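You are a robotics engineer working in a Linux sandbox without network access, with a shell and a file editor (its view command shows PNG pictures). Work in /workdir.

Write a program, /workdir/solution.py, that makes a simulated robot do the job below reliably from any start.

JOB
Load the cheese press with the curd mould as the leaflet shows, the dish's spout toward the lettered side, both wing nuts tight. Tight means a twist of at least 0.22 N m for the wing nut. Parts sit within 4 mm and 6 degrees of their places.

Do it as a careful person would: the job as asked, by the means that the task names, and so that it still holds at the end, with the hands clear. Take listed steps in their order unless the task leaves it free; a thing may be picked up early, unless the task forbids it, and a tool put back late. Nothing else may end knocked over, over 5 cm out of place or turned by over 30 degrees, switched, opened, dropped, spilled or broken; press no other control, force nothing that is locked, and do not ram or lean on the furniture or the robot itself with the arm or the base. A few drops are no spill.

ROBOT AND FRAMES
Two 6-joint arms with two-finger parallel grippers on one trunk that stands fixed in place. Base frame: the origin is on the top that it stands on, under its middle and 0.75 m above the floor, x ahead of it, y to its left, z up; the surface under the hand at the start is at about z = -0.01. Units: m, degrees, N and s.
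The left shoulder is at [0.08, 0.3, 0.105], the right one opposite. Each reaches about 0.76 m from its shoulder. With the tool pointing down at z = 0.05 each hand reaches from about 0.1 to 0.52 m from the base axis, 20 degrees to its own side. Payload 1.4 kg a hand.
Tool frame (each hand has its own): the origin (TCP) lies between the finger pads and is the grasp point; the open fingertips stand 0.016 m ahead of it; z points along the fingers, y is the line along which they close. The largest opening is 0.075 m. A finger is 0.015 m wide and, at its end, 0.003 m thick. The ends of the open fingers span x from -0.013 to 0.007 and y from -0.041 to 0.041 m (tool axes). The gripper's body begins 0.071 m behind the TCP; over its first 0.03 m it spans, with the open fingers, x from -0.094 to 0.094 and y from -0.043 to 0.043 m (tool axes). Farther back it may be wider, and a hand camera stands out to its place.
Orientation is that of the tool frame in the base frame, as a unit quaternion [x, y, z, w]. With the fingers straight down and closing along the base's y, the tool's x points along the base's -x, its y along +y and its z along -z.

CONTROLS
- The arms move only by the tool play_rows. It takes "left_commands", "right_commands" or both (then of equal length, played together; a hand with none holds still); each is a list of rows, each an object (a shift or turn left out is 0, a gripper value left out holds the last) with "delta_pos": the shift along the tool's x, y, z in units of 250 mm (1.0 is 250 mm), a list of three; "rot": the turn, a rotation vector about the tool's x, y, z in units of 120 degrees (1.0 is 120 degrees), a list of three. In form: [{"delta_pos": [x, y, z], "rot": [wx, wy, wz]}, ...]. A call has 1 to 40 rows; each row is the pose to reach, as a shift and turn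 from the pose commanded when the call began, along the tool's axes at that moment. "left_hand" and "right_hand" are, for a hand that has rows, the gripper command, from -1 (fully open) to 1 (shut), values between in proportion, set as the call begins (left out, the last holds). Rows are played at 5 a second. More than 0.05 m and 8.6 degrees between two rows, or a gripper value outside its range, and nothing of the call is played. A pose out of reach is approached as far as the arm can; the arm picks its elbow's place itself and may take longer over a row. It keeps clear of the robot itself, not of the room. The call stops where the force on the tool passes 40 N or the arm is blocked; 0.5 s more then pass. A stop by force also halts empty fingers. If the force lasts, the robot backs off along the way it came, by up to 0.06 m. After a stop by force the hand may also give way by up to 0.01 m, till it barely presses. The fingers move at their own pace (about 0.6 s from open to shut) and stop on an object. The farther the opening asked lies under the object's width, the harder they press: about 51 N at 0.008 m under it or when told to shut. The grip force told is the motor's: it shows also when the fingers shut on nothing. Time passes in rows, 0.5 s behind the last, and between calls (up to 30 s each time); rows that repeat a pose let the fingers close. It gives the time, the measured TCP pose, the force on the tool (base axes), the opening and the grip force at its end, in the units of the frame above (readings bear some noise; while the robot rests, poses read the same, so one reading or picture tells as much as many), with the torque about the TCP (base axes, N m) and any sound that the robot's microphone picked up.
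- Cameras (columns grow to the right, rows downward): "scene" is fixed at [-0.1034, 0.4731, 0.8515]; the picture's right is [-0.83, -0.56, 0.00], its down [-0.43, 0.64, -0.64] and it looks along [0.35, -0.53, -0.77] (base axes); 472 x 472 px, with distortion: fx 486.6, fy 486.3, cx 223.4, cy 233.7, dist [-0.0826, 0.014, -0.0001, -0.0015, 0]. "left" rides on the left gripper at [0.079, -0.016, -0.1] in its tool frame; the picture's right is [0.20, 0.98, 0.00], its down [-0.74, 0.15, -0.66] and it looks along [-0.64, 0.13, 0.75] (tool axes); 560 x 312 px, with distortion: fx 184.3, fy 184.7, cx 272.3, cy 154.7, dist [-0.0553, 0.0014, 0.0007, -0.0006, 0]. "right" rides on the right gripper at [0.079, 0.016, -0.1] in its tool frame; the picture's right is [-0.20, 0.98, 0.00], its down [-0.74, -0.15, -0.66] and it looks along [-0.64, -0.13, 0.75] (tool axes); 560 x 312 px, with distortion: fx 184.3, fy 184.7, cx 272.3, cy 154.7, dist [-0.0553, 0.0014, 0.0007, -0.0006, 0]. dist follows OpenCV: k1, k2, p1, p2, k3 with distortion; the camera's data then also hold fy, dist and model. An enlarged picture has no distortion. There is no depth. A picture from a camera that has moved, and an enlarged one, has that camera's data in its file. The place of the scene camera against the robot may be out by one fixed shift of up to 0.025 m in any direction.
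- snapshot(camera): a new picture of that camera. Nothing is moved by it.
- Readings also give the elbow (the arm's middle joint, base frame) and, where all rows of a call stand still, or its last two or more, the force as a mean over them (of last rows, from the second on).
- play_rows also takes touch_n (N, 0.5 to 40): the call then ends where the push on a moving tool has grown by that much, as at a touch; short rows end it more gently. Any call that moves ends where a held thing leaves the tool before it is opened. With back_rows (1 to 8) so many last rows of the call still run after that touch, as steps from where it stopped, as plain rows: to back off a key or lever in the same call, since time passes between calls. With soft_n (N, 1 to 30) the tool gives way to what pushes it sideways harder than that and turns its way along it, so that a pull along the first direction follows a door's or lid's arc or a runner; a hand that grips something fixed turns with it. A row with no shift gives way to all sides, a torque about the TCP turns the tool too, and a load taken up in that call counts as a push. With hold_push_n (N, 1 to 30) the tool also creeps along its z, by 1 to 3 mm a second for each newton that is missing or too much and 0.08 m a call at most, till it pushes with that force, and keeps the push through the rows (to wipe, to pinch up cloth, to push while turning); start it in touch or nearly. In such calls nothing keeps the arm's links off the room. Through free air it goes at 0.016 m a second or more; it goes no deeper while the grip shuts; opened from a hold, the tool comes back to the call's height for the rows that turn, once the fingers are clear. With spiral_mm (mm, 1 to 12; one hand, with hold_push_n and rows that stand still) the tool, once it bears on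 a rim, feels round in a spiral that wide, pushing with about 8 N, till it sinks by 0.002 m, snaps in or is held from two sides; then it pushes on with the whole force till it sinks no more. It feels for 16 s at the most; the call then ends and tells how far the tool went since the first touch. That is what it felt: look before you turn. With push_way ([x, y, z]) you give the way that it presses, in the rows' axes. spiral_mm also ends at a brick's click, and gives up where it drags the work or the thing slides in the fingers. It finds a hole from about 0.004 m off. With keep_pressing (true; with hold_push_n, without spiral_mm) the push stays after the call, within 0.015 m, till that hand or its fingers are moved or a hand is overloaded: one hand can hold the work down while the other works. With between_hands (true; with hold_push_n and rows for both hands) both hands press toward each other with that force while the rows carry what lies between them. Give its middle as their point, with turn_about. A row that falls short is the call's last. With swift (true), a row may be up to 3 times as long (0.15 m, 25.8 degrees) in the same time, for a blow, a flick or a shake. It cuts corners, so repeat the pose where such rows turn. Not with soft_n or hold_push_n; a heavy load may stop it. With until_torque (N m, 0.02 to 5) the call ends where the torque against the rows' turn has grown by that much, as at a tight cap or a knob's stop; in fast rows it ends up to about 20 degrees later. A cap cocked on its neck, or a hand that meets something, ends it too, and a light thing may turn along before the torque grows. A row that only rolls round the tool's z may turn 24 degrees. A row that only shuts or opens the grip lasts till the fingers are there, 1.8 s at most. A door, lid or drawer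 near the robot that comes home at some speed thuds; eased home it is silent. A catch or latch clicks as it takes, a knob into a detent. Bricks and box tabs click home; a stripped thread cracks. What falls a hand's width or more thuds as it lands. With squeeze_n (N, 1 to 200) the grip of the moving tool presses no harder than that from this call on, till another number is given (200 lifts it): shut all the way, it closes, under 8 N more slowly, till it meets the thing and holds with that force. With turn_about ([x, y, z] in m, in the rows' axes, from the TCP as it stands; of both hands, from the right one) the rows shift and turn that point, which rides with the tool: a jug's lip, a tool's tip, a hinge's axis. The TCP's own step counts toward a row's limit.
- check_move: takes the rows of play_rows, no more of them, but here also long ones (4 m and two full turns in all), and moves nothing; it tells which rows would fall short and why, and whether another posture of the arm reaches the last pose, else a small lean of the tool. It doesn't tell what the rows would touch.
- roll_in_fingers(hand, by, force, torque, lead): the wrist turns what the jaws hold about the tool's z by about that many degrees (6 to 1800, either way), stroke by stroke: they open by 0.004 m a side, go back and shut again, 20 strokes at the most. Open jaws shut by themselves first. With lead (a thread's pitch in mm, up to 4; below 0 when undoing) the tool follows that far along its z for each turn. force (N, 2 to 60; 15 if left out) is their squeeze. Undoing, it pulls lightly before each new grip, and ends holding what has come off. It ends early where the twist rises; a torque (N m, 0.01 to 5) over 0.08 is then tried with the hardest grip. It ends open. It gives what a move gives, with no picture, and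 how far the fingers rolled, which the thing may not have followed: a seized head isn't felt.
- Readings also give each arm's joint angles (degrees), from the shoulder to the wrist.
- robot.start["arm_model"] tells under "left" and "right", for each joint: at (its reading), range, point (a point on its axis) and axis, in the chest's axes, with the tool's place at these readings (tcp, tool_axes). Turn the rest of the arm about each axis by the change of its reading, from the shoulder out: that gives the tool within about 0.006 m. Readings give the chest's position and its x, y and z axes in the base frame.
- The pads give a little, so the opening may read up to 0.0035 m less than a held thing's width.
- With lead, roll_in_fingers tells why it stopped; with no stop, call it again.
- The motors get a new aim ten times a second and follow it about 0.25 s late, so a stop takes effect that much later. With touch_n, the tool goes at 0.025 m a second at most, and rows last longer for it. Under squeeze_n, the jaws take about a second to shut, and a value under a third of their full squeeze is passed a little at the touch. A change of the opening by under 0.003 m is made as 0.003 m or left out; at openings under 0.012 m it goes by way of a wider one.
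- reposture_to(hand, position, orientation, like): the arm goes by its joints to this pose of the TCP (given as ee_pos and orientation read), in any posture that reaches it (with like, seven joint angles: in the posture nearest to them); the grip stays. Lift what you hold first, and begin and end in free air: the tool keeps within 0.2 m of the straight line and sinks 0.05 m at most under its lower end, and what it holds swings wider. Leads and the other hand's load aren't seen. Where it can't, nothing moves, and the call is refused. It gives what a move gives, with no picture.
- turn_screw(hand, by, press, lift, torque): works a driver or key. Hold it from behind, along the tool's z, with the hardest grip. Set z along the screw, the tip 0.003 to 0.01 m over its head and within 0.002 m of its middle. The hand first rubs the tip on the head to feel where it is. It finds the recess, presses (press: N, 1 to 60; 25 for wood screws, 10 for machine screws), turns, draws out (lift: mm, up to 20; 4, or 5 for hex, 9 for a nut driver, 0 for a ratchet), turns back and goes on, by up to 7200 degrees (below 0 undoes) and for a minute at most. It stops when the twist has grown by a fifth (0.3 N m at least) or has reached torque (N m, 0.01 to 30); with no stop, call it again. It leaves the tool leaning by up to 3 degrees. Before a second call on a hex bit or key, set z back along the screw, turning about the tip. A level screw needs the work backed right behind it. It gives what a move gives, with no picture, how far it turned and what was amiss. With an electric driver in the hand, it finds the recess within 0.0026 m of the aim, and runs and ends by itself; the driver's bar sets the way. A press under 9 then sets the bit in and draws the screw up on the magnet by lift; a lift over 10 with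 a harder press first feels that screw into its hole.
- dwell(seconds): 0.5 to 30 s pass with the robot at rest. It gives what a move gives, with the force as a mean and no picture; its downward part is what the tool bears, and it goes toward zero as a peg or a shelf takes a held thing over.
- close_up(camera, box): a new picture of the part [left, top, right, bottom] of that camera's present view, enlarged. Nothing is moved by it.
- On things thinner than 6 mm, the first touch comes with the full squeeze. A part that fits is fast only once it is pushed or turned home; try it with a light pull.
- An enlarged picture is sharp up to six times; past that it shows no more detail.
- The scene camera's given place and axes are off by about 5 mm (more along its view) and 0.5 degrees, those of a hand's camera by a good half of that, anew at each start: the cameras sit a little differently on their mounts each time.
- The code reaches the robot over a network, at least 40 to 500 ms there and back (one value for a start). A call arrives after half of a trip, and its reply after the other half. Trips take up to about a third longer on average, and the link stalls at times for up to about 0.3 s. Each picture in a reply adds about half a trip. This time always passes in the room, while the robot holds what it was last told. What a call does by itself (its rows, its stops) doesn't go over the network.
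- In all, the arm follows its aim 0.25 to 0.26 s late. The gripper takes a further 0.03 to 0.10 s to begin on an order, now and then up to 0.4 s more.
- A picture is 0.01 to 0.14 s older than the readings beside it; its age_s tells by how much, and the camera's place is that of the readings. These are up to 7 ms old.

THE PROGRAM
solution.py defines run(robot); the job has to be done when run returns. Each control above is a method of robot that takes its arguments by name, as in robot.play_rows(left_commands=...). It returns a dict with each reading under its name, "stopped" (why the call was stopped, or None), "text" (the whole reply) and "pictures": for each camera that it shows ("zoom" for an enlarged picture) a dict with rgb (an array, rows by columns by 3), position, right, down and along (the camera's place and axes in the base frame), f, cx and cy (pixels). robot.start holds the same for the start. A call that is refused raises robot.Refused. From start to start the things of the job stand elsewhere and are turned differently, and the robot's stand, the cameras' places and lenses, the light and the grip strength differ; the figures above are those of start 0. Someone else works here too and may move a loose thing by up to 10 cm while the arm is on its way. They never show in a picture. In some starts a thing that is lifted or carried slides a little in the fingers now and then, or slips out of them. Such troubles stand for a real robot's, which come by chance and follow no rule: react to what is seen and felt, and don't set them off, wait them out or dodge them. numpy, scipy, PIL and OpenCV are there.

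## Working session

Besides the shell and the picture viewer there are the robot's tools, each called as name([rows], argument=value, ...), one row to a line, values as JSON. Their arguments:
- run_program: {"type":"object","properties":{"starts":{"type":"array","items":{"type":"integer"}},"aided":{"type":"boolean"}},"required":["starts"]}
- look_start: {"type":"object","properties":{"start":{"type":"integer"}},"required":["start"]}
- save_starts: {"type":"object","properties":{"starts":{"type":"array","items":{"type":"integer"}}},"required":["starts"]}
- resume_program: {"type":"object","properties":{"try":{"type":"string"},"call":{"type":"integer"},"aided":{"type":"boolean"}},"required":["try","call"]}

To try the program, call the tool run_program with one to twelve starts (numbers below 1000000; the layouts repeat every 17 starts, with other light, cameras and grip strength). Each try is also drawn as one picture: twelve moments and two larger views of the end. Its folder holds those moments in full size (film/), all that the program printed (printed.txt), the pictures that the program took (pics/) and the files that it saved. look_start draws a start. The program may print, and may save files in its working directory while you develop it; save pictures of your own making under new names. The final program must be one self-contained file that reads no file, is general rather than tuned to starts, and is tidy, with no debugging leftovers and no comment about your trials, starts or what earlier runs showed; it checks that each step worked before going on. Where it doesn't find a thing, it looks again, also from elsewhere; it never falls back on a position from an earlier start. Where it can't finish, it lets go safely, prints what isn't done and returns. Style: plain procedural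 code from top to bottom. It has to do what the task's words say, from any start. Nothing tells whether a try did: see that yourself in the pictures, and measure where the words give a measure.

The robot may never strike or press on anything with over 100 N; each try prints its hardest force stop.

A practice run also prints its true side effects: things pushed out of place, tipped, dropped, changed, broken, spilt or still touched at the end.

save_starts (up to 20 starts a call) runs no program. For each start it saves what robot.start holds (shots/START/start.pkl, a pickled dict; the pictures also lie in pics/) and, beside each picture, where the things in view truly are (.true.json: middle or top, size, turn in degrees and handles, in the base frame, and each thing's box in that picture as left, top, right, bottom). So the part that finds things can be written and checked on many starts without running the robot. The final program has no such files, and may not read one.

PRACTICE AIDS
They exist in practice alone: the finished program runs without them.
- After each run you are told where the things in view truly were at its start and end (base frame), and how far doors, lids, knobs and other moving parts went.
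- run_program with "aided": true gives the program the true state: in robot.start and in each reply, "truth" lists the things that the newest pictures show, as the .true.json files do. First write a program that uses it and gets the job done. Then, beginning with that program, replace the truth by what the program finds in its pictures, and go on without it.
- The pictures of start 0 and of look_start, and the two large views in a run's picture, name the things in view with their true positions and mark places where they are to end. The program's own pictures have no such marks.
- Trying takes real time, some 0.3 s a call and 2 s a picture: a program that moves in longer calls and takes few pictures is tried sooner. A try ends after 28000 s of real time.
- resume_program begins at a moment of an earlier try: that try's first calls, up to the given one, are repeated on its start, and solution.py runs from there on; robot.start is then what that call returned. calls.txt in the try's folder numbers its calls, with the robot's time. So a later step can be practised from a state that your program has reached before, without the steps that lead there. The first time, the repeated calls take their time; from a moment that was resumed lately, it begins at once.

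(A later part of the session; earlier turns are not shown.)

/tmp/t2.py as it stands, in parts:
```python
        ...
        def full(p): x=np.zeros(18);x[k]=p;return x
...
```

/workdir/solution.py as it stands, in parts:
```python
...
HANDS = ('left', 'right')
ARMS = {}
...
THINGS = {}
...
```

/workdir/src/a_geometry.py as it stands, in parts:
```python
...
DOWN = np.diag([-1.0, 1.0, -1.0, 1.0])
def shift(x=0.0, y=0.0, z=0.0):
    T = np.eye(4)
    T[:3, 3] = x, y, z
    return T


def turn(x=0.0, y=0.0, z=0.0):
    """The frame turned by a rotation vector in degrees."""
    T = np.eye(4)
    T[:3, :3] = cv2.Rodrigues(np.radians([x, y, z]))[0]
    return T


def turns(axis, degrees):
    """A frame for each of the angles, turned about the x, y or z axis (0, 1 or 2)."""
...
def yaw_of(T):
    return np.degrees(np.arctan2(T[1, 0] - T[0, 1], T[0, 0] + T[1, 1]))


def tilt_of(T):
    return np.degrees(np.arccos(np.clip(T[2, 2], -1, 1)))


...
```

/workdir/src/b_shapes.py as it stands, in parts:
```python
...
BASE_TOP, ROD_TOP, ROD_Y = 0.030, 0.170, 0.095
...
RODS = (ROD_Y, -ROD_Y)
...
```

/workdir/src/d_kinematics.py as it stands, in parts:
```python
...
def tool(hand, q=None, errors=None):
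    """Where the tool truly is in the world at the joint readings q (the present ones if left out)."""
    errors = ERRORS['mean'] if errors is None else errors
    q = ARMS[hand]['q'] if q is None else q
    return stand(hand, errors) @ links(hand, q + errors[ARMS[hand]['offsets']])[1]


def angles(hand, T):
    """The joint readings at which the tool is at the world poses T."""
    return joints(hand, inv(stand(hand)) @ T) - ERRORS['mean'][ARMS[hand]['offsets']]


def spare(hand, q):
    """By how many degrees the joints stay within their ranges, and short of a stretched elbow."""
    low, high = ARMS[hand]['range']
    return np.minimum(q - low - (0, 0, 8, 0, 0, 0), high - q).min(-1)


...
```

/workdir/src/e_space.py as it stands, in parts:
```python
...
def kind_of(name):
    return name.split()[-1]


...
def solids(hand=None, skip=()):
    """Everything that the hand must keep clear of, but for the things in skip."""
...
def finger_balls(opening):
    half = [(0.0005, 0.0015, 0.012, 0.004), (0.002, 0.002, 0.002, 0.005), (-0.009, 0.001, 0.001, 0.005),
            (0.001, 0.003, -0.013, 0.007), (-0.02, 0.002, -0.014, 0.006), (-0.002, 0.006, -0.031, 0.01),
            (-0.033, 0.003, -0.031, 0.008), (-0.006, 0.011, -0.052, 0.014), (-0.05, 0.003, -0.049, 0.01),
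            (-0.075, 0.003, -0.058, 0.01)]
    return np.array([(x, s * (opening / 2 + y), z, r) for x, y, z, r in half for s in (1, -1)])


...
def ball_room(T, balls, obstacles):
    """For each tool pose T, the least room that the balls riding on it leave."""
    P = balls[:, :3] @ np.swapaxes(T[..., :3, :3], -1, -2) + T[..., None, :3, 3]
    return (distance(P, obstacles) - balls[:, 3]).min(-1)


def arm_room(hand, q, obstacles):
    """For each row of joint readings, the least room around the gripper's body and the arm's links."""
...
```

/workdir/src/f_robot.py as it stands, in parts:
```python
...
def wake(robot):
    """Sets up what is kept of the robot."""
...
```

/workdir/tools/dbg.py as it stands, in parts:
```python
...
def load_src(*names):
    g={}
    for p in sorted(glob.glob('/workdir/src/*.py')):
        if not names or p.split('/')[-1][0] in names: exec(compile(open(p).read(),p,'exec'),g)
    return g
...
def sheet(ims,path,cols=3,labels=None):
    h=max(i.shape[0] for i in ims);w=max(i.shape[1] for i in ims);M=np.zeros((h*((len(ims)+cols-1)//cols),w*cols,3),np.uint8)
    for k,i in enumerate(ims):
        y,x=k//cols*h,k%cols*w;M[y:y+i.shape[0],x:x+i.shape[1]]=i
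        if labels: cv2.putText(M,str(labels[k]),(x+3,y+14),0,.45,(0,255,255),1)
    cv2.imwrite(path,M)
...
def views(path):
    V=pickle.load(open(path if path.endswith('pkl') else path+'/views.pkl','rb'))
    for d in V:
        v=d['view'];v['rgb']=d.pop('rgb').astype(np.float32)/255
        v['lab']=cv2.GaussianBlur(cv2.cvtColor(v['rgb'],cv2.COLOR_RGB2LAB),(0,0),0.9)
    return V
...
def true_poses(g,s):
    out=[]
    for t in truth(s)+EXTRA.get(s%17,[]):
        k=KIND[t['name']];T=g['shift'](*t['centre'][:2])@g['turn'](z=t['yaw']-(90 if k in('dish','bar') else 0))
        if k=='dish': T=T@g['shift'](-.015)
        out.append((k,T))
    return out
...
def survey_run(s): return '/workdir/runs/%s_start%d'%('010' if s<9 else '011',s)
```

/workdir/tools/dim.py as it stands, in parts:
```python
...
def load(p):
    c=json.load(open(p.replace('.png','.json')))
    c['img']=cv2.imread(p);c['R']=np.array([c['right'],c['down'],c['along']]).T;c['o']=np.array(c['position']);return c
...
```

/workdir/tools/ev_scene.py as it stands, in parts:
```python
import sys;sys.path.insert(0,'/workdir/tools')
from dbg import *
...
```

```bash
cd /workdir && cat src/g_looking.py src/h_finding.py
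```

```text
# ---------------------------------------------------------------- looking

CAMERAS = {}


def fingers(opening):
    """The two fingers' edges and bodies in the tool's frame."""
    edges, lumps = [], []
    for s in (1, -1):
        outer = [(0.007, s * (opening / 2 + y), z) for y, z in
                 ((0.0015, 0.014), (0.0042, -0.003), (0.0087, -0.02), (0.0165, -0.038), (0.0229, -0.054))]
        inner = [(x, s * (opening / 2 + y), z) for x, y, z in
                 ((-0.0035, -0.0006, 0.014), (-0.0202, -0.0004, -0.005), (-0.0379, 0.0008, -0.025))]
        for chain, out in ((outer, (0, s, 0)), (inner, (0, -s, 0))):
            edges += [line(p, q, out, light=1, pitch=0.002) for p, q in zip(chain, chain[1:])]
        edges.append(line((0.0045, s * opening / 2, 0.016), (0.0045, s * (opening / 2 + 0.0015), 0.016), (0, 0, 1), light=1))
        lumps.append(np.array([(x, s * (opening / 2 + y), z) for x, y, z in (
            (0.0075, -0.001, 0.0168), (0.0075, 0.003, 0.0168), (-0.0045, -0.001, 0.0168), (-0.0045, 0.003, 0.0168),
            (-0.07, -0.001, -0.058), (0.0075, 0.001, -0.06), (0.0075, 0.024, -0.06), (-0.07, 0.01, -0.058))]))
    return shape(edges), shape([], lumps=lumps + [corners((-0.1, 0.007), (-0.065, 0.065), (-0.09, -0.058))])


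def learn_cameras(start):
    """Keeps the lenses, and finds from the fingers in its picture how each hand camera sits on its mount."""
    for camera, picture in start['pictures'].items():
        CAMERAS[camera] = make_view(picture)
    for hand, arm in ARMS.items():
        view = dict(CAMERAS[hand], T=inv(links(hand, arm['q'])[1]) @ CAMERAS[hand]['T'])
        seen = refine([view], fingers(arm['opening'])[0], np.eye(4), spread_of(0.003, 0.003, 0.3, 0.3), 0.008)[0]
        arm['mount'] = inv(seen) @ view['T']


def screens(beams):
    """Round solids as things that hide what lies behind them."""
    return [(shape([], [(0, 0, radius, 0, height)]), T) for T, a, _, radius, height in beams if a == 0]


def posed(camera, view=None):
    """The view (the camera's whole one if left out) with its place in the world and what covers it."""
    view = dict(view or CAMERAS[camera], camera=camera)
    if camera == 'scene':
        return dict(view, T=CAMERAS['scene']['T'], cover=screens(fixtures() + arm_beams('left') + arm_beams('right')))
    T = tool(camera)
    return dict(view, T=T @ ARMS[camera]['mount'], cover=[(fingers(ARMS[camera]['opening'])[1], T)])


def snapshot(robot, camera):
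    return posed(camera, make_view(note(robot.snapshot(camera=camera))['pictures'][camera]))


def close_up(robot, camera, points, pad=0.0):
    """An enlarged picture of the points and of what lies within pad of them."""
    view = posed(camera)
    size = np.array(view['lab'].shape[1::-1])
    uv = pixel(view, np.vstack([points + pad * k for k in np.vstack([np.eye(3), -np.eye(3)])]))
    low, high = np.clip(uv.min(0) - 3, 0, size), np.clip(uv.max(0) + 3, 0, size)
    half = size / 2 * np.clip(np.max((high - low) / size), 1 / 6, 1)
    middle = np.clip((low + high) / 2, half, size - half)
    box = [int(round(v)) for v in np.r_[middle - half, middle + half]]
    return posed(camera, make_view(note(robot.close_up(camera=camera, box=box))['pictures']['zoom']))


def hiders(name):
    """The other things, as they may stand in front of this one."""
    for hand, arm in ARMS.items():
        if arm['load']:
            THINGS[arm['load']] = tool(hand) @ arm['hold']
    return [(SHAPES[kind_of(other)], T) for other, T in THINGS.items() if other != name and kind_of(other) in SHAPES]


def sway(hand, T):
    """How each of the robot's errors would displace a thing at T in the hand's pictures."""
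    here = tool(hand)
    return np.stack([gap(T, here @ inv(tool(hand, errors=ERRORS['mean'] + step)) @ T) / 1e-3
                     for step in 1e-3 * np.eye(21)], 1)


def best_fit(view, body, T, cov, others=(), turned=(0,)):
    """The best fit of the body around T; it is searched for first if it may be far off."""
    span = 2.5 * np.sqrt(max(cov[0, 0], cov[1, 1]))
    seeds = [T] + (slide(view, body, T, span, turned, others, 2 + len(turned) // 10) if span > 0.005 else [])
    fits = [refine([view], body, seed, cov, np.clip(span, 0.003, 0.008), others, T) for seed in seeds]
    return max(fits, key=lambda fit: fit[1])


def adopt(hand, T, fit, info, slack):
    """Shares the step from T to its fit between the robot's errors and the thing; gives the thing's pose."""
    H, P = sway(hand, T), ERRORS['cov']
    seen = inv(tool(hand)) @ fit
    weight = np.linalg.inv(H @ P @ H.T + slack)
    ERRORS['mean'] = ERRORS['mean'] + P @ H.T @ weight @ gap(T, fit)
    ERRORS['cov'] = P - P @ H.T @ (weight - weight @ np.linalg.solve(weight + info, weight)) @ H @ P
    return tool(hand) @ seen


def seeming(hand, T, slack):
    """How far from T a thing may seem to be, if it may truly be off by slack."""
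    H = sway(hand, T)
    return H @ ERRORS['cov'] @ H.T + slack


def sight_press(robot, hand, view=None):
    """Corrects the arm's errors by a look at the press; False if that doesn't show."""
    T, body, slack = THINGS['press'], SHAPES['press'], spread_of(0.0002, 0.0002, 0.1, 0.05)
    for _ in range(3):
        cov = seeming(hand, T, slack)
        doubt = np.sqrt(cov[0, 0] + cov[1, 1])
        view = posed(hand, view) if view else close_up(robot, hand, carry(T, body['edges'][::5, :3]), 2 * doubt)
        fit, share, info = best_fit(view, body, T, cov, hiders('press'), (-4, 0, 4) if doubt > 0.01 else (0,))
        if share < 0.3:
            return False
        adopt(hand, T, fit, info, slack)
        if doubt < 0.008:
            break
        loosen(hand, 0.5)
    return True


def vantage(hand, points, distances=(0.2, 0.26, 0.32), avoid=()):
    """Joint readings, near the present ones but not near those in avoid, from which the hand's camera sees the points."""
    arm, middle = ARMS[hand], points.mean(0)
    aims = [shift(*(-arm['mount'][:3, 3] - d * unit(np.array([-0.42, 0, 1])))) for d in distances]
    T = shift(*middle) @ turns(2, np.arange(0, 360, 15.0))[:, None, None] @ DOWN \
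        @ turns(1, np.arange(-10, 46, 10.0))[:, None] @ np.array(aims)
    q = angles(hand, T.reshape(-1, 4, 4))
    q = q[spare(hand, q) > 4]
    T, obstacles = tool(hand, q), solids(hand)
    room = np.minimum(arm_room(hand, q, obstacles), ball_room(T, finger_balls(WIDEST), obstacles))
    eyes = T @ arm['mount']
    slope = unit(eyes[:, :3, 3] - middle)[:, 2]
    cost = np.abs(q - arm['q']).max(1) / 150 + 3 * np.linalg.norm(eyes[:, :3, 3] - middle, axis=1) + 2 * (1 - slope)
    cost += 40 * np.maximum(0.045 - room, 0) + sum(2 * np.exp(-(np.abs(q - a).max(1) / 35) ** 2) for a in avoid)
    for k in np.argsort(cost):
        if room[k] > 0.025 and route(hand, q[k]) is not None:
            return q[k]
    raise Trouble(f'the {hand} hand has no place to look from')


def covered(cover, eye, points):
    return np.any([hidden(body, carry(inv(T), eye), carry(inv(T), points)) for body, T in cover], 0)


def resting_place(hand):
    """Joint readings with the arm swung aside, where it hides least of the table from the scene camera."""
    arm = ARMS[hand]
    table = corners(np.arange(0.05, 0.55, 0.025), np.arange(-0.65, 0.66, 0.025), [0.02])
    worth = np.exp(-((table[:, 0] - 0.3) / 0.25) ** 2 - (table[:, 1] / 0.6) ** 2)
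    options = [leaned(hand, stand() @ shift(*arm['foot']) @ turn(z=swing * arm['side']) @ shift(reach, 0, 0.23) @ DOWN, room=6)
               for swing in (85, 100, 115, 130) for reach in (0.26, 0.3, 0.34)]
    return min(options, key=lambda q: worth @ covered(screens(arm_beams(hand, q)), CAMERAS['scene']['T'][:3, 3], table)
               + 0.01 * abs(q[0]))


# ---------------------------------------------------------------- finding things

PARTS = ('dish', 'mould', 'follower', 'block', 'bar', 'first nut', 'second nut')
ROUND = ('mould', 'follower', 'block')
SURE = dict(dish=0.4, mould=0.5, follower=0.5, block=0.45, bar=0.68, nut=0.36)  # least share of edges found


def fit_part(view, name, T, cov, anew=False):
    """Fits a part near T. With anew, its turn is searched for too, and a bar's place along its length."""
    kind, others = kind_of(name), hiders(name)
    body = SHAPES[kind]
    if not anew or kind in ROUND:
        return best_fit(view, body, T, cov, others)
    if kind == 'nut':
        return best_fit(view, body, T, cov, others, range(0, 180, 15))
    fit = best_fit(view, body, T, cov, others, (-3, 0, 3) if kind == 'bar' else (0,))[0]
    if kind == 'dish':
        body, steps = dict(body, edges=np.vstack(SPOUT)), turns(2, np.arange(0, 360, 1.5))
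    else:
        body = dict(body, edges=body['edges'][np.abs(body['edges'][:, 3]) > 0.5])
        steps = [shift(y=y) for y in np.arange(-0.1, 0.1, 0.0015)]
    step = max(steps, key=lambda step: agreement(view, body, fit @ step, others))
    return refine([view], SHAPES[kind], fit @ step, cov, 0.003, others, T @ step)


def convincing(view, name, T, share, ease_by=0.0):
    """Whether enough of the part's edges show, were found and have its colour."""
    kind = kind_of(name)
    _, uv, normal, _ = traced(view, SHAPES[kind], T, hiders(name))
    if len(uv) < 0.15 * len(SHAPES[kind]['edges']) or share < SURE[kind] - ease_by:
        return False
    return likeness(kind, sample(view['lab'], (uv - 2 * normal)[None])).mean() > 0.35


def identify(robot, camera, name, T):
    """Looks closely at a place where the part seems to be; keeps its pose if it is there."""
    kind = kind_of(name)
    cov = spread_of(0.005, 0.003, 0.3, 0 if kind in ROUND else 90)
    if camera != 'scene':
        cov = seeming(camera, T, cov)
    view = close_up(robot, camera, skin(kind, T)[:, :3], 0.05 if kind == 'bar' else 0.03 if kind == 'dish' else 0.02)
    fit, share, _ = fit_part(view, name, T, cov, anew=True)
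    if convincing(view, name, fit, share):
        THINGS[name] = upright(fit, 0)


def seek(robot, camera, names):
    """Searches the camera's whole picture for those of the parts that aren't known."""
    view = snapshot(robot, camera)
    for name in names:
        if name in THINGS:
            continue
        kind, tried = kind_of(name), 0
        for _, T in sightings(view, kind, 0, 14):
            middle = carry(T, [(0, 0, OUTLINES[kind][0])])
            if name in THINGS or tried == 3:
                break
            if distance(middle, solids(skip=['table']))[0] > 0.005 and not covered(hiders(name), view['T'][:3, 3], middle)[0]:
                identify(robot, camera, name, T)
                tried += 1


def find_press(robot):
    """Finds the press, which sets the table's height in the scene camera's frame, and the leaflet behind it."""
    view = snapshot(robot, 'scene')
    for _, T in sightings(view, 'press', 0, 4):
        close = close_up(robot, 'scene', skin('press', T)[:, :3], 0.02)
        fit, share, _ = best_fit(close, SHAPES['press'], T, spread_of(0.008, 0.014, 0.3, 3), turned=(-2, 0, 2))
        if share > 0.45:
            CAMERAS['scene']['T'] = shift(z=-fit[2, 3]) @ CAMERAS['scene']['T']
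            THINGS['press'] = upright(fit, 0)
            find_leaflet(posed('scene', view))
            return True
    return False


def find_leaflet(view):
    body, behind = SHAPES['leaflet'], shift(0.24) @ THINGS['press']
    fits = [refine([view], body, seed, spread_of(0.02, 0.004, 1, 4), 0.02)
            for seed in slide(view, body, behind, 0.2, range(-20, 21, 4), keep=6)]
    fit, share, _ = max(fits, key=lambda fit: fit[1], default=(None, 0, None))
    if share > 0.5:
        THINGS['leaflet'] = upright(fit, 0)


def bearings_taken(robot, hand):
    """Has the hand look at the press once from above, so that it knows its own errors roughly."""
    tried = []
    while not ARMS[hand]['sighted'] and len(tried) < 3:
        tried.append(vantage(hand, skin('press', THINGS['press'])[:, :3], (0.26, 0.32, 0.4, 0.5), tried))
        travel(robot, hand, tried[-1])
        ARMS[hand]['sighted'] = sight_press(robot, hand)


def find(robot, names, near=None):
    """Finds the parts that aren't known: by the scene camera, then by the hands' cameras from place after place."""
    def missing():
        return [name for name in names if name not in THINGS]

    if missing():
        seek(robot, 'scene', names)
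    close = HANDS[int(CAMERAS['scene']['T'][1, 3] < 0)]
    stops = [(hand, np.array([x, y * ARMS[hand]['side'], 0]))
             for x, y in ((0.2, 0.12), (0.3, 0.4), (0.45, 0.12), (0.1, 0.55), (0.06, 0.12), (0.4, 0.62))
             for hand in sorted(HANDS, key=lambda hand: hand != close)]
    if near is not None:
        stops.insert(0, (HANDS[int(near[1] < 0)], np.r_[near[:2], 0]))
    for hand, spot in stops:
        if not missing():
            return
        bearings_taken(robot, hand)
        travel(robot, hand, vantage(hand, spot[None], (0.27, 0.32)))
        for camera in ('scene', hand):
            if missing():
                seek(robot, camera, names)
    if missing():
        raise Trouble(f'the {missing()[0]} is nowhere to be seen')


def survey(robot):
    """Lifts the arms out of the way and finds the press and all parts."""
    for hand, arm in ARMS.items():
        drive(robot, hand, [leaned(hand, shift(z=z) @ tool(hand)) for z in (0.03, 0.06, 0.09, 0.12)], 1.3)
    for hand, arm in ARMS.items():
        arm['rest'] = resting_place(hand)
        park(robot, hand)
    for hand in HANDS + (None,):
        if find_press(robot):
            return find(robot, PARTS)
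        if hand:
            travel(robot, hand, ARMS[hand]['rest'] * (0.2, 1, 1, 1, 1, 1))
    raise Trouble('the press is nowhere to be seen')
```

```bash
cd /workdir && cat dev/log.py dev/e6.py dev/e7.py tools/build.sh tools/dbg.py tools/fake.py tools/sub.py; ls runs | tail -30
```

```text
import pickle,time,traceback
np.set_printoptions(precision=4,suppress=True,linewidth=200)
LOGF=open('log.txt','w')
def log(*a): print('[%6.1f]'%NOW.get('time',0),*a,file=LOGF,flush=True)
def mm(g): return (np.asarray(g)*[1e3,1e3,1e3,1,1,1][:len(g)]).round(1)
VIEWS=[]
def keep(tag,view,**more):
    VIEWS.append(dict(more,tag=tag,n=NPIC[0],view={k:v for k,v in view.items() if k not in('lab','rgb')},rgb=(view['rgb']*255).round().astype(np.uint8),things=dict(THINGS),errors=dict(ERRORS),arms={h:dict(a) for h,a in ARMS.items()},truth=NOW.get('truth')))
NPIC=[0]
def save(): pickle.dump(VIEWS,open('views.pkl','wb'))
def rest(robot):
    for hand, arm in ARMS.items():
        drive(robot, hand, [leaned(hand, shift(z=z) @ tool(hand)) for z in (0.03, 0.06, 0.09, 0.12)], 1.3)
        arm['rest'] = resting_place(hand);log(hand,arm['rest'].round(0))
        park(robot, hand)
def run(robot):
    wake(robot)
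    for h in HANDS: log(h,'mount',mm(ARMS[h]['mount'][:3,3]))
    keep('start',posed('scene'))
    rest(robot)
    v=snapshot(robot,'scene');keep('parked',v)
    best=None
    for kind,n in (('press',2),('dish',3),('mould',3),('follower',2),('block',3),('bar',3),('nut',4)):
        for sc,T in sightings(v,kind,0,n):
            z=close_up(robot,'scene',skin(kind,T)[:,:3],0.02);keep(kind,z,T=T,score=sc)
            if kind=='press':
                f=best_fit(z,SHAPES[kind],T,spread_of(.006,.012,.3,3))
                log('press',sc,mm(f[0][:3,3]),yaw_of(f[0]),f[1])
                if best is None or f[1]>best[1]:best=f
        if kind=='press':
            CAMERAS['scene']['T']=shift(z=-best[0][2,3])@CAMERAS['scene']['T'];THINGS['press']=upright(best[0],0);v=posed('scene',v)
    P=THINGS['press'];THINGS['leaflet']=shift(P[0,3]+.22,P[1,3])@turn(y=28)
    keep('letters',close_up(robot,'scene',carry(P,corners((-.07,),(-.07,.07),(0,.03))),.005))
    rng=np.random.default_rng(0)
    try:
      for h in HANDS:
        if np.linalg.norm(P[:2,3]-ARMS[h]['foot'])>.55: continue
        av=[]
        for k in range(5):
            q=vantage(h,skin('press',P)[:,:3],(.26,.32),av);av.append(q)
            ok=travel(robot,h,q)
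            v=close_up(robot,h,skin('press',P)[:,:3],.03 if k==0 else .01)
            ok=sight_press(robot,h,v);log(ok,ERRORS['mean'].round(3));keep('look',posed(h,v),ok=ok)
            if k<2: keep('wide',snapshot(robot,h))
        for k in range(2):
            T=tool(h,leaned(h,shift(*rng.normal(0,.015,3))@tool(h),room=5))
            glide(robot,h,T);e=[mm(gap(T,tool(h)))]
            for i in range(3):
                ease(robot,h,angles(h,T));e.append(mm(gap(T,tool(h))))
            log('settle',[round(float(np.linalg.norm(x[:3])),1) for x in e],[round(float(np.linalg.norm(x[3:])),1) for x in e],ARMS[h]['sag'].round(2))
            U=shift(z=-.005)@T
            glide(robot,h,U,.1) if k else ease(robot,h,angles(h,U));log(' down',k,mm(gap(U,tool(h))))
        park(robot,h)
    except Exception: log(traceback.format_exc())
    save()
def run(robot):
    wake(robot);h='left';arm=ARMS[h];D={}
    T0=tool(h,leaned(h,shift(.33,.3,.2)@DOWN,room=8));q0=angles(h,T0)
    drive(robot,h,[q0],1)
    for j in(0,1,2,3,4):
        R=[]
        for k in range(22):
            play(robot,h,np.tile(arm['aim']+np.eye(6)[j]*.12*np.sign(arm['lead'][j]),(2,1)));R.append(np.r_[arm['aim'],arm['q']])
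        D['ramp',j]=np.array(R)
    for name,pace,d in(('slow',.15,.01),('mid',.4,.012),('fast',1,.02)):
        R=[];a0=q0
        for k in range(8):
            up=a0+np.array([1,-1,-1,1,1,1])*(2.2+d*80)
            play(robot,h,paced(h,np.array([arm['aim'],up,up,a0,a0]),pace)[1:]);R.append(np.r_[arm['aim'],arm['q']])
        D[name]=np.array(R)
    for name,amp,n in(('dith',2.0,16),('dith2',1.6,30)):
        R=[]
        for k in range(8):
            a0=q0+np.random.default_rng(k).normal(0,.4,6)
            w=FRICTION*np.array([1,1,-1,1,1,1])
            play(robot,h,np.array([a0+w*amp*(1-i/n)*(-1)**(i//2) for i in range(n+1)]));R.append(np.r_[arm['aim'],arm['q']])
        D[name]=np.array(R)
    pickle.dump(D,open('D.pkl','wb'))
#!/bin/sh
# build.sh [dev files]: src without its run part, plus the dev files; without arguments the final program
cd /workdir
if [ $# -eq 0 ]; then cat src/*.py > solution.py; else cat src/[a-y]_*.py "$@" > solution.py; fi
python3 -m pyflakes solution.py 2>/dev/null | head; python3 -c "import ast;ast.parse(open('solution.py').read())"
import json,pickle,glob,sys
def load_src(*names):
    g={}
    for p in sorted(glob.glob('/workdir/src/*.py')):
        if not names or p.split('/')[-1][0] in names: exec(compile(open(p).read(),p,'exec'),g)
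    return g
import numpy as np,cv2
np.set_printoptions(precision=4,suppress=True,linewidth=160)
def picture(p):
    c=json.load(open(p.replace('.png','.json')));c['rgb']=cv2.imread(p)[...,::-1].copy();return c
def draw(g,view,items,s=1,gain=1.0,others=()):
    im=np.clip(view['rgb'][...,::-1]*255*gain,0,255).astype(np.uint8)
    im=cv2.resize(im,None,fx=s,fy=s,interpolation=cv2.INTER_CUBIC)
    cols=[(0,0,255),(0,255,0),(255,255,0),(255,0,255),(0,255,255),(255,128,0),(0,128,255),(255,255,255)]
    for k,(b,T) in enumerate(items):
        b=g['SHAPES'][b] if isinstance(b,str) else b
        for p in (g['traced'](view,b,T,others)[1]+.5)*s-.5:
            x,y=int(round(p[0])),int(round(p[1]));im[y:y+(2 if s>1 else 1),x:x+2]=cols[k%8]
    return im
def sheet(ims,path,cols=3,labels=None):
    h=max(i.shape[0] for i in ims);w=max(i.shape[1] for i in ims);M=np.zeros((h*((len(ims)+cols-1)//cols),w*cols,3),np.uint8)
    for k,i in enumerate(ims):
        y,x=k//cols*h,k%cols*w;M[y:y+i.shape[0],x:x+i.shape[1]]=i
        if labels: cv2.putText(M,str(labels[k]),(x+3,y+14),0,.45,(0,255,255),1)
    cv2.imwrite(path,M)
def truth(s):
    T={}
    for c in('scene','left','right'):
        for t in json.load(open(f'/workdir/shots/{s%17}/pics/000_{c}.true.json'))['things']: T[(t['name'],tuple(t['centre']))]=t
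    return list(T.values())

def plot(series,title='',size=(320,260)):
    W,H=size;im=np.full((H,W,3),255,np.uint8)
    X=np.concatenate([s[0] for s in series]);Y=np.concatenate([s[1] for s in series])
    lo=np.array([X.min(),Y.min()]);hi=np.array([X.max(),Y.max()])+1e-9
    f=lambda x,y:(int(36+(x-lo[0])/(hi[0]-lo[0])*(W-44)),int(H-18-(y-lo[1])/(hi[1]-lo[1])*(H-34)))
    for a in(0,1):
        st=10**np.floor(np.log10((hi[a]-lo[a])/2));st*=2 if (hi[a]-lo[a])/st>10 else 1
        for v in np.arange(np.ceil(lo[a]/st),hi[a]/st)*st:
            p,q=(f(v,lo[1]),f(v,hi[1])) if a==0 else (f(lo[0],v),f(hi[0],v))
            cv2.line(im,p,q,(150,150,150) if abs(v)<1e-9 else (225,225,225));cv2.putText(im,'%g'%round(v,5),(p[0]-8,H-4) if a==0 else (1,p[1]+3),0,.32,(0,0,0))
    cols=[(0,0,220),(0,150,0),(220,0,0),(200,0,200),(0,150,200),(0,0,0)]
    for k,s in enumerate(series):
        P=[f(x,y) for x,y in zip(s[0],s[1])]
        for p in P: cv2.circle(im,p,2,cols[k%6],-1)
        if len(s)>2: cv2.polylines(im,[np.array(P)],False,cols[k%6])
    cv2.putText(im,title,(40,11),0,.4,(0,0,0));return im

def views(path):
    V=pickle.load(open(path if path.endswith('pkl') else path+'/views.pkl','rb'))
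    for d in V:
        v=d['view'];v['rgb']=d.pop('rgb').astype(np.float32)/255
        v['lab']=cv2.GaussianBlur(cv2.cvtColor(v['rgb'],cv2.COLOR_RGB2LAB),(0,0),0.9)
    return V
def restore(g,d):
    g['THINGS'].clear();g['THINGS'].update(d['things']);g['ERRORS'].update(d['errors']);g['ARMS'].update(d['arms'])
KIND={'whey dish':'dish','curd mould':'mould','follower plate':'follower','pressure block':'block','press bar':'bar','wing nut':'nut','cheese press leaflet':'leaflet'}
EXTRA={12:[dict(name='wing nut',centre=[.055,.079,.006],yaw=-120)],16:[dict(name='wing nut',centre=[.261,-.151,.009],yaw=7)]}
def true_poses(g,s):
    out=[]
    for t in truth(s)+EXTRA.get(s%17,[]):
        k=KIND[t['name']];T=g['shift'](*t['centre'][:2])@g['turn'](z=t['yaw']-(90 if k in('dish','bar') else 0))
        if k=='dish': T=T@g['shift'](-.015)
        out.append((k,T))
    return out
def mm(g): return (np.asarray(g)*[1e3,1e3,1e3,1,1,1][:len(g)]).round(1)
def survey_run(s): return '/workdir/runs/%s_start%d'%('010' if s<9 else '011',s)
"""A kinematic stand-in for the robot, to catch plain errors before a try."""
import pickle,sys,numpy as np
from scipy.spatial.transform import Rotation as R
class Fake:
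    class Refused(Exception): pass
    def __init__(s,n):
        s.start=pickle.load(open(f'/workdir/shots/{n}/start.pkl','rb'));s.now=dict(s.start);s.n=0
    def play_rows(s,**k):
        for h in('left','right'):
            rows=k.get(h+'_commands')
            if not rows: continue
            assert len(rows)<=40
            r0=R.from_quat(s.now[h+'_orientation']);p0=np.array(s.now[h+'_ee_pos']);pp,pr=np.zeros(3),R.identity()
            for row in rows:
                p=np.array(row['delta_pos'])*.25;r=R.from_rotvec(np.array(row['rot'])*120,degrees=True)
                assert np.linalg.norm(p-pp)<.05 and np.degrees((pr.inv()*r).magnitude())<8.6,(p-pp,np.degrees((pr.inv()*r).magnitude()))
                pp,pr=p,r
            s.now[h+'_ee_pos']=p0+r0.apply(p);s.now[h+'_orientation']=(r0*r).as_quat()
            if h+'_hand' in k: s.now[h+'_opening']=(1-k[h+'_hand'])/2*.075
        s.n+=1;return dict(s.now)
    def snapshot(s,camera): return dict(s.now)
    def close_up(s,camera,box): return dict(s.now,pictures=dict(zoom=s.start['pictures'][camera]))
if __name__=='__main__':
    import os;os.chdir('/tmp');g={};exec(compile(open('/workdir/solution.py').read(),'solution.py','exec'),g);g['run'](Fake(int(sys.argv[1])))
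def sub(p,*pairs):
    p='/workdir/'+p;s=open(p).read()
    for a,b in pairs:
        assert s.count(a)>=1,(p,a)
        s=s.replace(a,b)
    open(p,'w').write(s)
def cut(p,a,b,new):
    p='/workdir/'+p;s=open(p).read();i=s.index(a);j=s.index(b,i+1) if b else len(s)
    open(p,'w').write(s[:i]+new+s[j:])
003_start0
004_start11
005_start11
005_start12
005_start4
006_start13
007_start11
007_start12
008_start0
008_start1
008_start3
009_start11
009_start12
010_start0
010_start1
010_start2
010_start3
010_start4
010_start5
010_start6
010_start7
010_start8
011_start10
011_start11
011_start12
011_start13
011_start14
011_start15
011_start16
011_start9
```

View /workdir/start0/pics/000_scene.png

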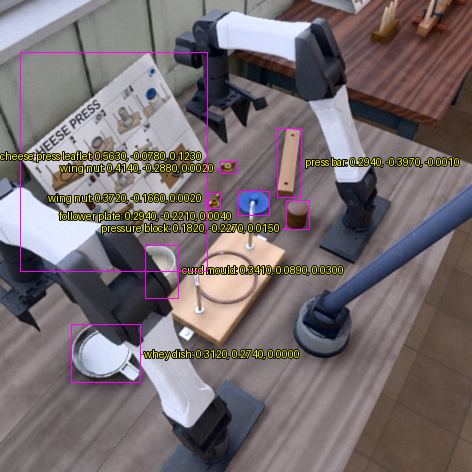

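```bash
cd /workdir && cat > src/i_choosing.py <<'EOF'
# ---------------------------------------------------------------- choosing a grip

TIP = 0.016
# How far from its axis and how high the fingertips take a part, and how far open they come.
GRIP = dict(dish=(0.0571, 0.0085, 0.016), mould=(0.0412, 0.062, 0.02), follower=(0, 0.0115, 0.038),
            block=(0, 0.027, 0.07), bar=(0, 0.004, 0.06), nut=(0, 0.003, 0.034))
# What a part goes on, how high above that one's foot, and how far it slides down into or over it.
SEAT = dict(dish=('press', BASE_TOP, 0.004), mould=('dish', 0.002, 0.005), follower=('mould', 0.052, 0.028),
            block=('follower', 0.008, 0.020), bar=('press', 0.142, 0.028), nut=('press', ROD_TOP, 0.0))
ANY_TURN = np.arange(0, 360, 10.0)
ALIKE = dict(dish=[0.0], mould=ANY_TURN, follower=ANY_TURN, block=ANY_TURN, bar=[0.0, 180.0], nut=[0.0, 180.0])


def grips(kind):
    """The tool's poses in the part's frame that it can be taken with, and how poor a choice each is."""
    radius, height, _ = GRIP[kind]
    places = [(shift(), 0)]
    if kind == 'bar':
        places = [(shift(y=y) @ turn(z=90), (y / 0.04) ** 2) for y in (-0.03, -0.015, 0, 0.015, 0.03)]
    elif radius:
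        places = [(turn(z=a) @ shift(radius) @ turn(z=flip), 0)
                  for a in (range(35, 330, 10) if kind == 'dish' else [0]) for flip in (90, -90)]
    found = [(shift(z=height) @ place @ DOWN @ turn(y=lean) @ shift(z=-TIP), poor + (lean / 25) ** 2)
             for place, poor in places for lean in range(-15, 36, 5)]
    return np.array([G for G, _ in found]), np.array([poor for _, poor in found])


def strain(hand, name, T, turned, rise, skip=()):
    """For each of the part's turns at T and each grip, how awkward it is to hold it there and up to rise above."""
    kind, arm = kind_of(name), ARMS[hand]
    tools = T @ turns(2, turned)[:, None] @ grips(kind)[0]
    q = angles(hand, np.array([shift(z=z) @ tools for z in (0, rise / 2, rise)]))
    loose = spare(hand, q).min(0)
    able = loose > 1.5
    obstacles = solids(skip=[name, 'table', *skip])
    room = np.minimum(arm_room(hand, q[:, able], solids(skip=[name])),
                      ball_room(tool(hand, q[:, able]), finger_balls(GRIP[kind][2]), obstacles) + 0.002).min(0, initial=1)
    result = np.full(loose.shape, np.inf)
    result[able] = 5 * np.exp(-loose[able] / 4) + 12 * np.exp(-room / 0.007) \
        + (np.linalg.norm(T[:2, 3] - arm['foot']) / 0.55) ** 4
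    return result
EOF
cat > tools/ev_plan.py <<'EOF'
import sys;sys.path.insert(0,'/workdir/tools')
from dbg import *
import time
g=load_src();globals().update({k:v for k,v in g.items() if k not in('mm',)})
def setup(s):
    st=pickle.load(open(f'/workdir/shots/{s}/start.pkl','rb'))
    class R: start=st
    wake(R)
    V=pickle.load(open(survey_run(s)+'/views.pkl','rb'))
    THINGS['press']=[d for d in V if d['tag']=='letters'][0]['things']['press']
    n=0
    for k,T in true_poses(g,s):
        if k=='nut': k=PARTS[5+n];n+=1
        if k!='leaflet': THINGS[k]=T
        else: THINGS[k]=T@turn(z=0 if abs(yaw_of(T))<45 else -90*round(yaw_of(T)/90))@shift(-.085)
if __name__=='__main__':
  for s in range(17):
    setup(s);P=THINGS['press'];out=[];t0=time.time()
    for name in PARTS:
        kind=kind_of(name);sup,h,depth=SEAT[kind]
        goal=THINGS[sup]@shift(z=h)
        if kind=='dish': goal=goal@turn(z=180)
        if kind=='nut': goal=goal@shift(y=RODS[PARTS.index(name)-5])
        G,poor=grips(kind);best=[]
        for hand in HANDS:
            a=strain(hand,name,THINGS[name],ALIKE[kind],.03).min(0)
            b=strain(hand,name,goal,ANY_TURN if kind=='nut' else ALIKE[kind],depth+.006,[sup] if kind not in('dish','bar') else []).min(0)
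            n=np.argmin(a+b+poor);best.append(((a+b+poor)[n],hand,a[n],b[n],tilt_of(G[n]@DOWN),(a+poor).min(),(b+poor).min()))
        b=min(best);out.append('%s %s %.1f+%.1f b%d'%(name[:3],b[1][0],b[2],b[3],round(b[4]))+('' if b[0]<6 else ' [%s]'%' '.join('%.1f/%.1f'%x[5:] for x in best)))
        THINGS[name]=goal
    print(s,P[:2,3].round(2),'%.0fs'%(time.time()-t0),' | '.join(out))
EOF
python3 tools/ev_plan.py
```

```text
0 [ 0.21 -0.01] 0s dis l 0.1+4.9 b0 | mou l 0.2+0.3 b5 | fol r 0.0+0.3 b10 | blo r 0.1+3.7 b10 | bar r 0.0+1.3 b15 | fir r 0.4+2.2 b25 | sec r 0.2+1.8 b15
1 [0.33 0.26] 0s dis l 0.4+4.8 b5 | mou l 0.1+0.2 b5 | fol l 0.4+0.1 b10 | blo l 0.4+3.6 b10 | bar l inf+inf b15 [4.3/inf 0.3/inf] | fir l 1.2+2.1 b20 | sec l 7.3+1.7 b35 [9.3/2.2 3.7/6.6]
2 [0.3 0.1] 0s dis l 0.1+4.9 b5 | mou l 0.3+0.2 b5 | fol r 0.6+0.9 b20 | blo r 0.2+4.3 b25 | bar l 0.7+1.8 b15 | fir l 13.1+1.8 b15 [13.5/2.1 11.1/inf] | sec r 0.1+2.5 b20
3 [ 0.3  -0.28] 0s dis r 0.6+4.9 b10 | mou r 0.2+0.1 b5 | fol r 0.4+0.1 b10 | blo r 0.3+3.6 b10 | bar l 19892.8+inf b15 [3269.9/inf 0.0/inf] | fir r 1.1+2.3 b20 | sec r 0.3+1.8 b15
4 [ 0.32 -0.25] 0s dis r 0.3+4.8 b0 | mou r 0.1+0.1 b5 | fol r 0.4+0.1 b10 | blo r 0.1+3.6 b10 | bar l 11.5+inf b15 [12.4/inf 0.0/inf] | fir r 0.7+2.1 b20 | sec r 0.5+1.8 b15
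5 [0.3 0.3] 0s dis l 0.1+4.8 b0 | mou l 0.3+0.1 b5 | fol l 0.2+0.1 b10 | blo l 0.1+3.6 b10 | bar l 0.6+inf b15 [0.6/inf 0.2/inf] | fir l 9.4+1.7 b35 [11.3/2.1 79.2/inf] | sec l 3.3+1.8 b30 [4.7/2.2 9.5/inf]
6 [ 0.29 -0.12] 0s dis r 0.2+4.8 b5 | mou l 0.2+0.8 b15 | fol r 0.1+0.2 b10 | blo r 0.3+3.6 b10 | bar r 0.0+1.4 b20 | fir r 1.7+2.2 b15 | sec r 0.7+1.8 b15
7 [ 0.3  -0.11] 0s dis l 0.0+5.3 b5 | mou r 0.1+0.2 b5 | fol r 0.4+0.2 b10 | blo r 0.3+3.6 b10 | bar r 0.6+2.5 b15 | fir r 0.4+3.0 b15 | sec r 5.9+3.8 b10 [1.1/inf 2.4/2.1]
8 [0.27 0.1 ] 0s dis l 0.3+4.8 b0 | mou l 0.3+0.2 b5 | fol r 0.1+0.8 b20 | blo l 0.4+3.6 b10 | bar l 7.2+3.5 b10 [7.9/2.7 0.2/inf] | fir l 6.0+2.0 b25 [7.0/2.2 7.0/inf] | sec r 0.0+2.3 b15
9 [0.31 0.12] 0s dis l 0.0+4.8 b0 | mou l 0.2+0.2 b5 | fol l 0.0+0.2 b10 | blo r 0.5+4.5 b30 [5.0/3.8 0.5/5.9] | bar l 135.0+9.9 b30 [53.8/2.6 0.2/inf] | fir l 2.0+1.8 b15 | sec l 0.5+3.0 b15
10 [ 0.31 -0.04] 0s dis l 0.2+5.4 b10 | mou l 0.5+0.5 b15 | fol r 0.2+0.6 b10 | blo r 0.4+3.8 b15 | bar r 0.1+2.1 b15 | fir r 0.2+2.6 b25 | sec r 0.7+1.8 b15
11 [0.3  0.02] 0s dis l 0.0+5.0 b0 | mou l 0.1+0.3 b10 | fol r 0.0+0.4 b15 | blo r 0.3+3.9 b15 | bar r 0.5+3.4 b15 | fir r 0.5+3.6 b30 | sec r 0.0+1.9 b15
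12 [0.3  0.06] 0s dis l 0.2+4.9 b0 | mou l 0.3+0.3 b5 | fol r 0.0+0.6 b15 | blo r 0.7+4.3 b15 | bar l inf+2.1 b15 [inf/3.1 0.1/inf] | fir l 3.9+2.3 b20 [4.5/2.1 0.1/5.4] | sec l 39.5+4.2 b15 [39.9/3.3 119.4/2.4]
13 [0.31 0.04] 0s dis l 0.1+4.9 b0 | mou l 0.1+0.4 b0 | fol l 0.5+0.3 b10 | blo r 0.2+4.1 b15 | bar l 5.3+4.5 b15 [5.8/3.0 0.6/inf] | fir l 0.6+1.8 b15 | sec r 0.1+2.0 b15
14 [0.31 0.04] 0s dis l 0.2+5.0 b0 | mou l 0.2+0.3 b10 | fol l 1.8+0.4 b15 | blo r 0.2+4.1 b15 | bar l 7.5+4.2 b15 [8.5/3.4 0.1/inf] | fir l 1.0+1.8 b15 | sec r 0.2+2.0 b15
15 [0.31 0.08] 0s dis l 0.0+4.9 b0 | mou l 0.3+0.2 b10 | fol l 1.2+0.3 b20 | blo l 0.5+3.7 b10 | bar l 11.9+3.0 b15 [12.8/2.7 0.4/inf] | fir l 0.6+1.8 b15 | sec r 3.5+2.4 b15 [11.6/3.2 3.8/2.8]
16 [0.31 0.04] 0s dis l 0.2+5.3 b5 | mou l 0.8+0.3 b10 | fol r 0.3+0.5 b15 | blo l 0.1+3.7 b15 | bar l 22.5+4.0 b35 [4.0/3.3 0.0/inf] | fir l 3.7+2.6 b10 [3.8/2.2 7.0/4.7] | sec r 1.1+2.0 b15
```

```bash
cd /workdir && cat > /tmp/t1.py <<'EOF'
import sys;sys.path.insert(0,'/workdir/tools')
from ev_plan import *
for s in range(17):
    setup(s)
    print(s,'P',THINGS['press'][:2,3].round(2),'L',THINGS['leaflet'][:2,3].round(2),round(yaw_of(THINGS['leaflet'])),[(n[:3],*THINGS[n][:2,3].round(2).tolist(),round(yaw_of(THINGS[n]))) for n in PARTS[4:]])
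print(ARMS['left'])
EOF
python3 /tmp/t1.py; cat > /tmp/t2.py <<'EOF'
import sys;sys.path.insert(0,'/workdir/tools')
from dbg import *
ims=[]
for s in (1,2,5,8,12,7):
    V=views(survey_run(s));d=[d for d in V if d['tag']=='parked'][0]
    ims.append((d['view']['rgb'][...,::-1]*255).astype(np.uint8))
sheet(ims,'/tmp/a.png',3,[1,2,5,8,12,7])
EOF
python3 /tmp/t2.py
```

```text
0 P [ 0.21 -0.01] L [ 0.48 -0.09] 5 [('bar', 0.29, -0.4, -156), ('fir', 0.37, -0.17, 91), ('sec', 0.41, -0.29, 56)]
1 P [0.33 0.26] L [0.57 0.28] -7 [('bar', 0.43, -0.2, -84), ('fir', 0.44, 0.23, -82), ('sec', 0.61, -0.01, -149)]
2 P [0.3 0.1] L [0.52 0.2 ] 12 [('bar', 0.18, -0.19, -155), ('fir', 0.21, 0.04, -51), ('sec', 0.29, -0.21, -45)]Traceback (most recent call last):
  File "/tmp/t1.py", line 5, in <module>
    print(s,'P',THINGS['press'][:2,3].round(2),'L',THINGS['leaflet'][:2,3].round(2),round(yaw_of(THINGS['leaflet'])),[(n[:3],*THINGS[n][:2,3].round(2).tolist(),round(yaw_of(THINGS[n]))) for n in PARTS[4:]])
                                                   ~~~~~~^^^^^^^^^^^
KeyError: 'leaflet'
```

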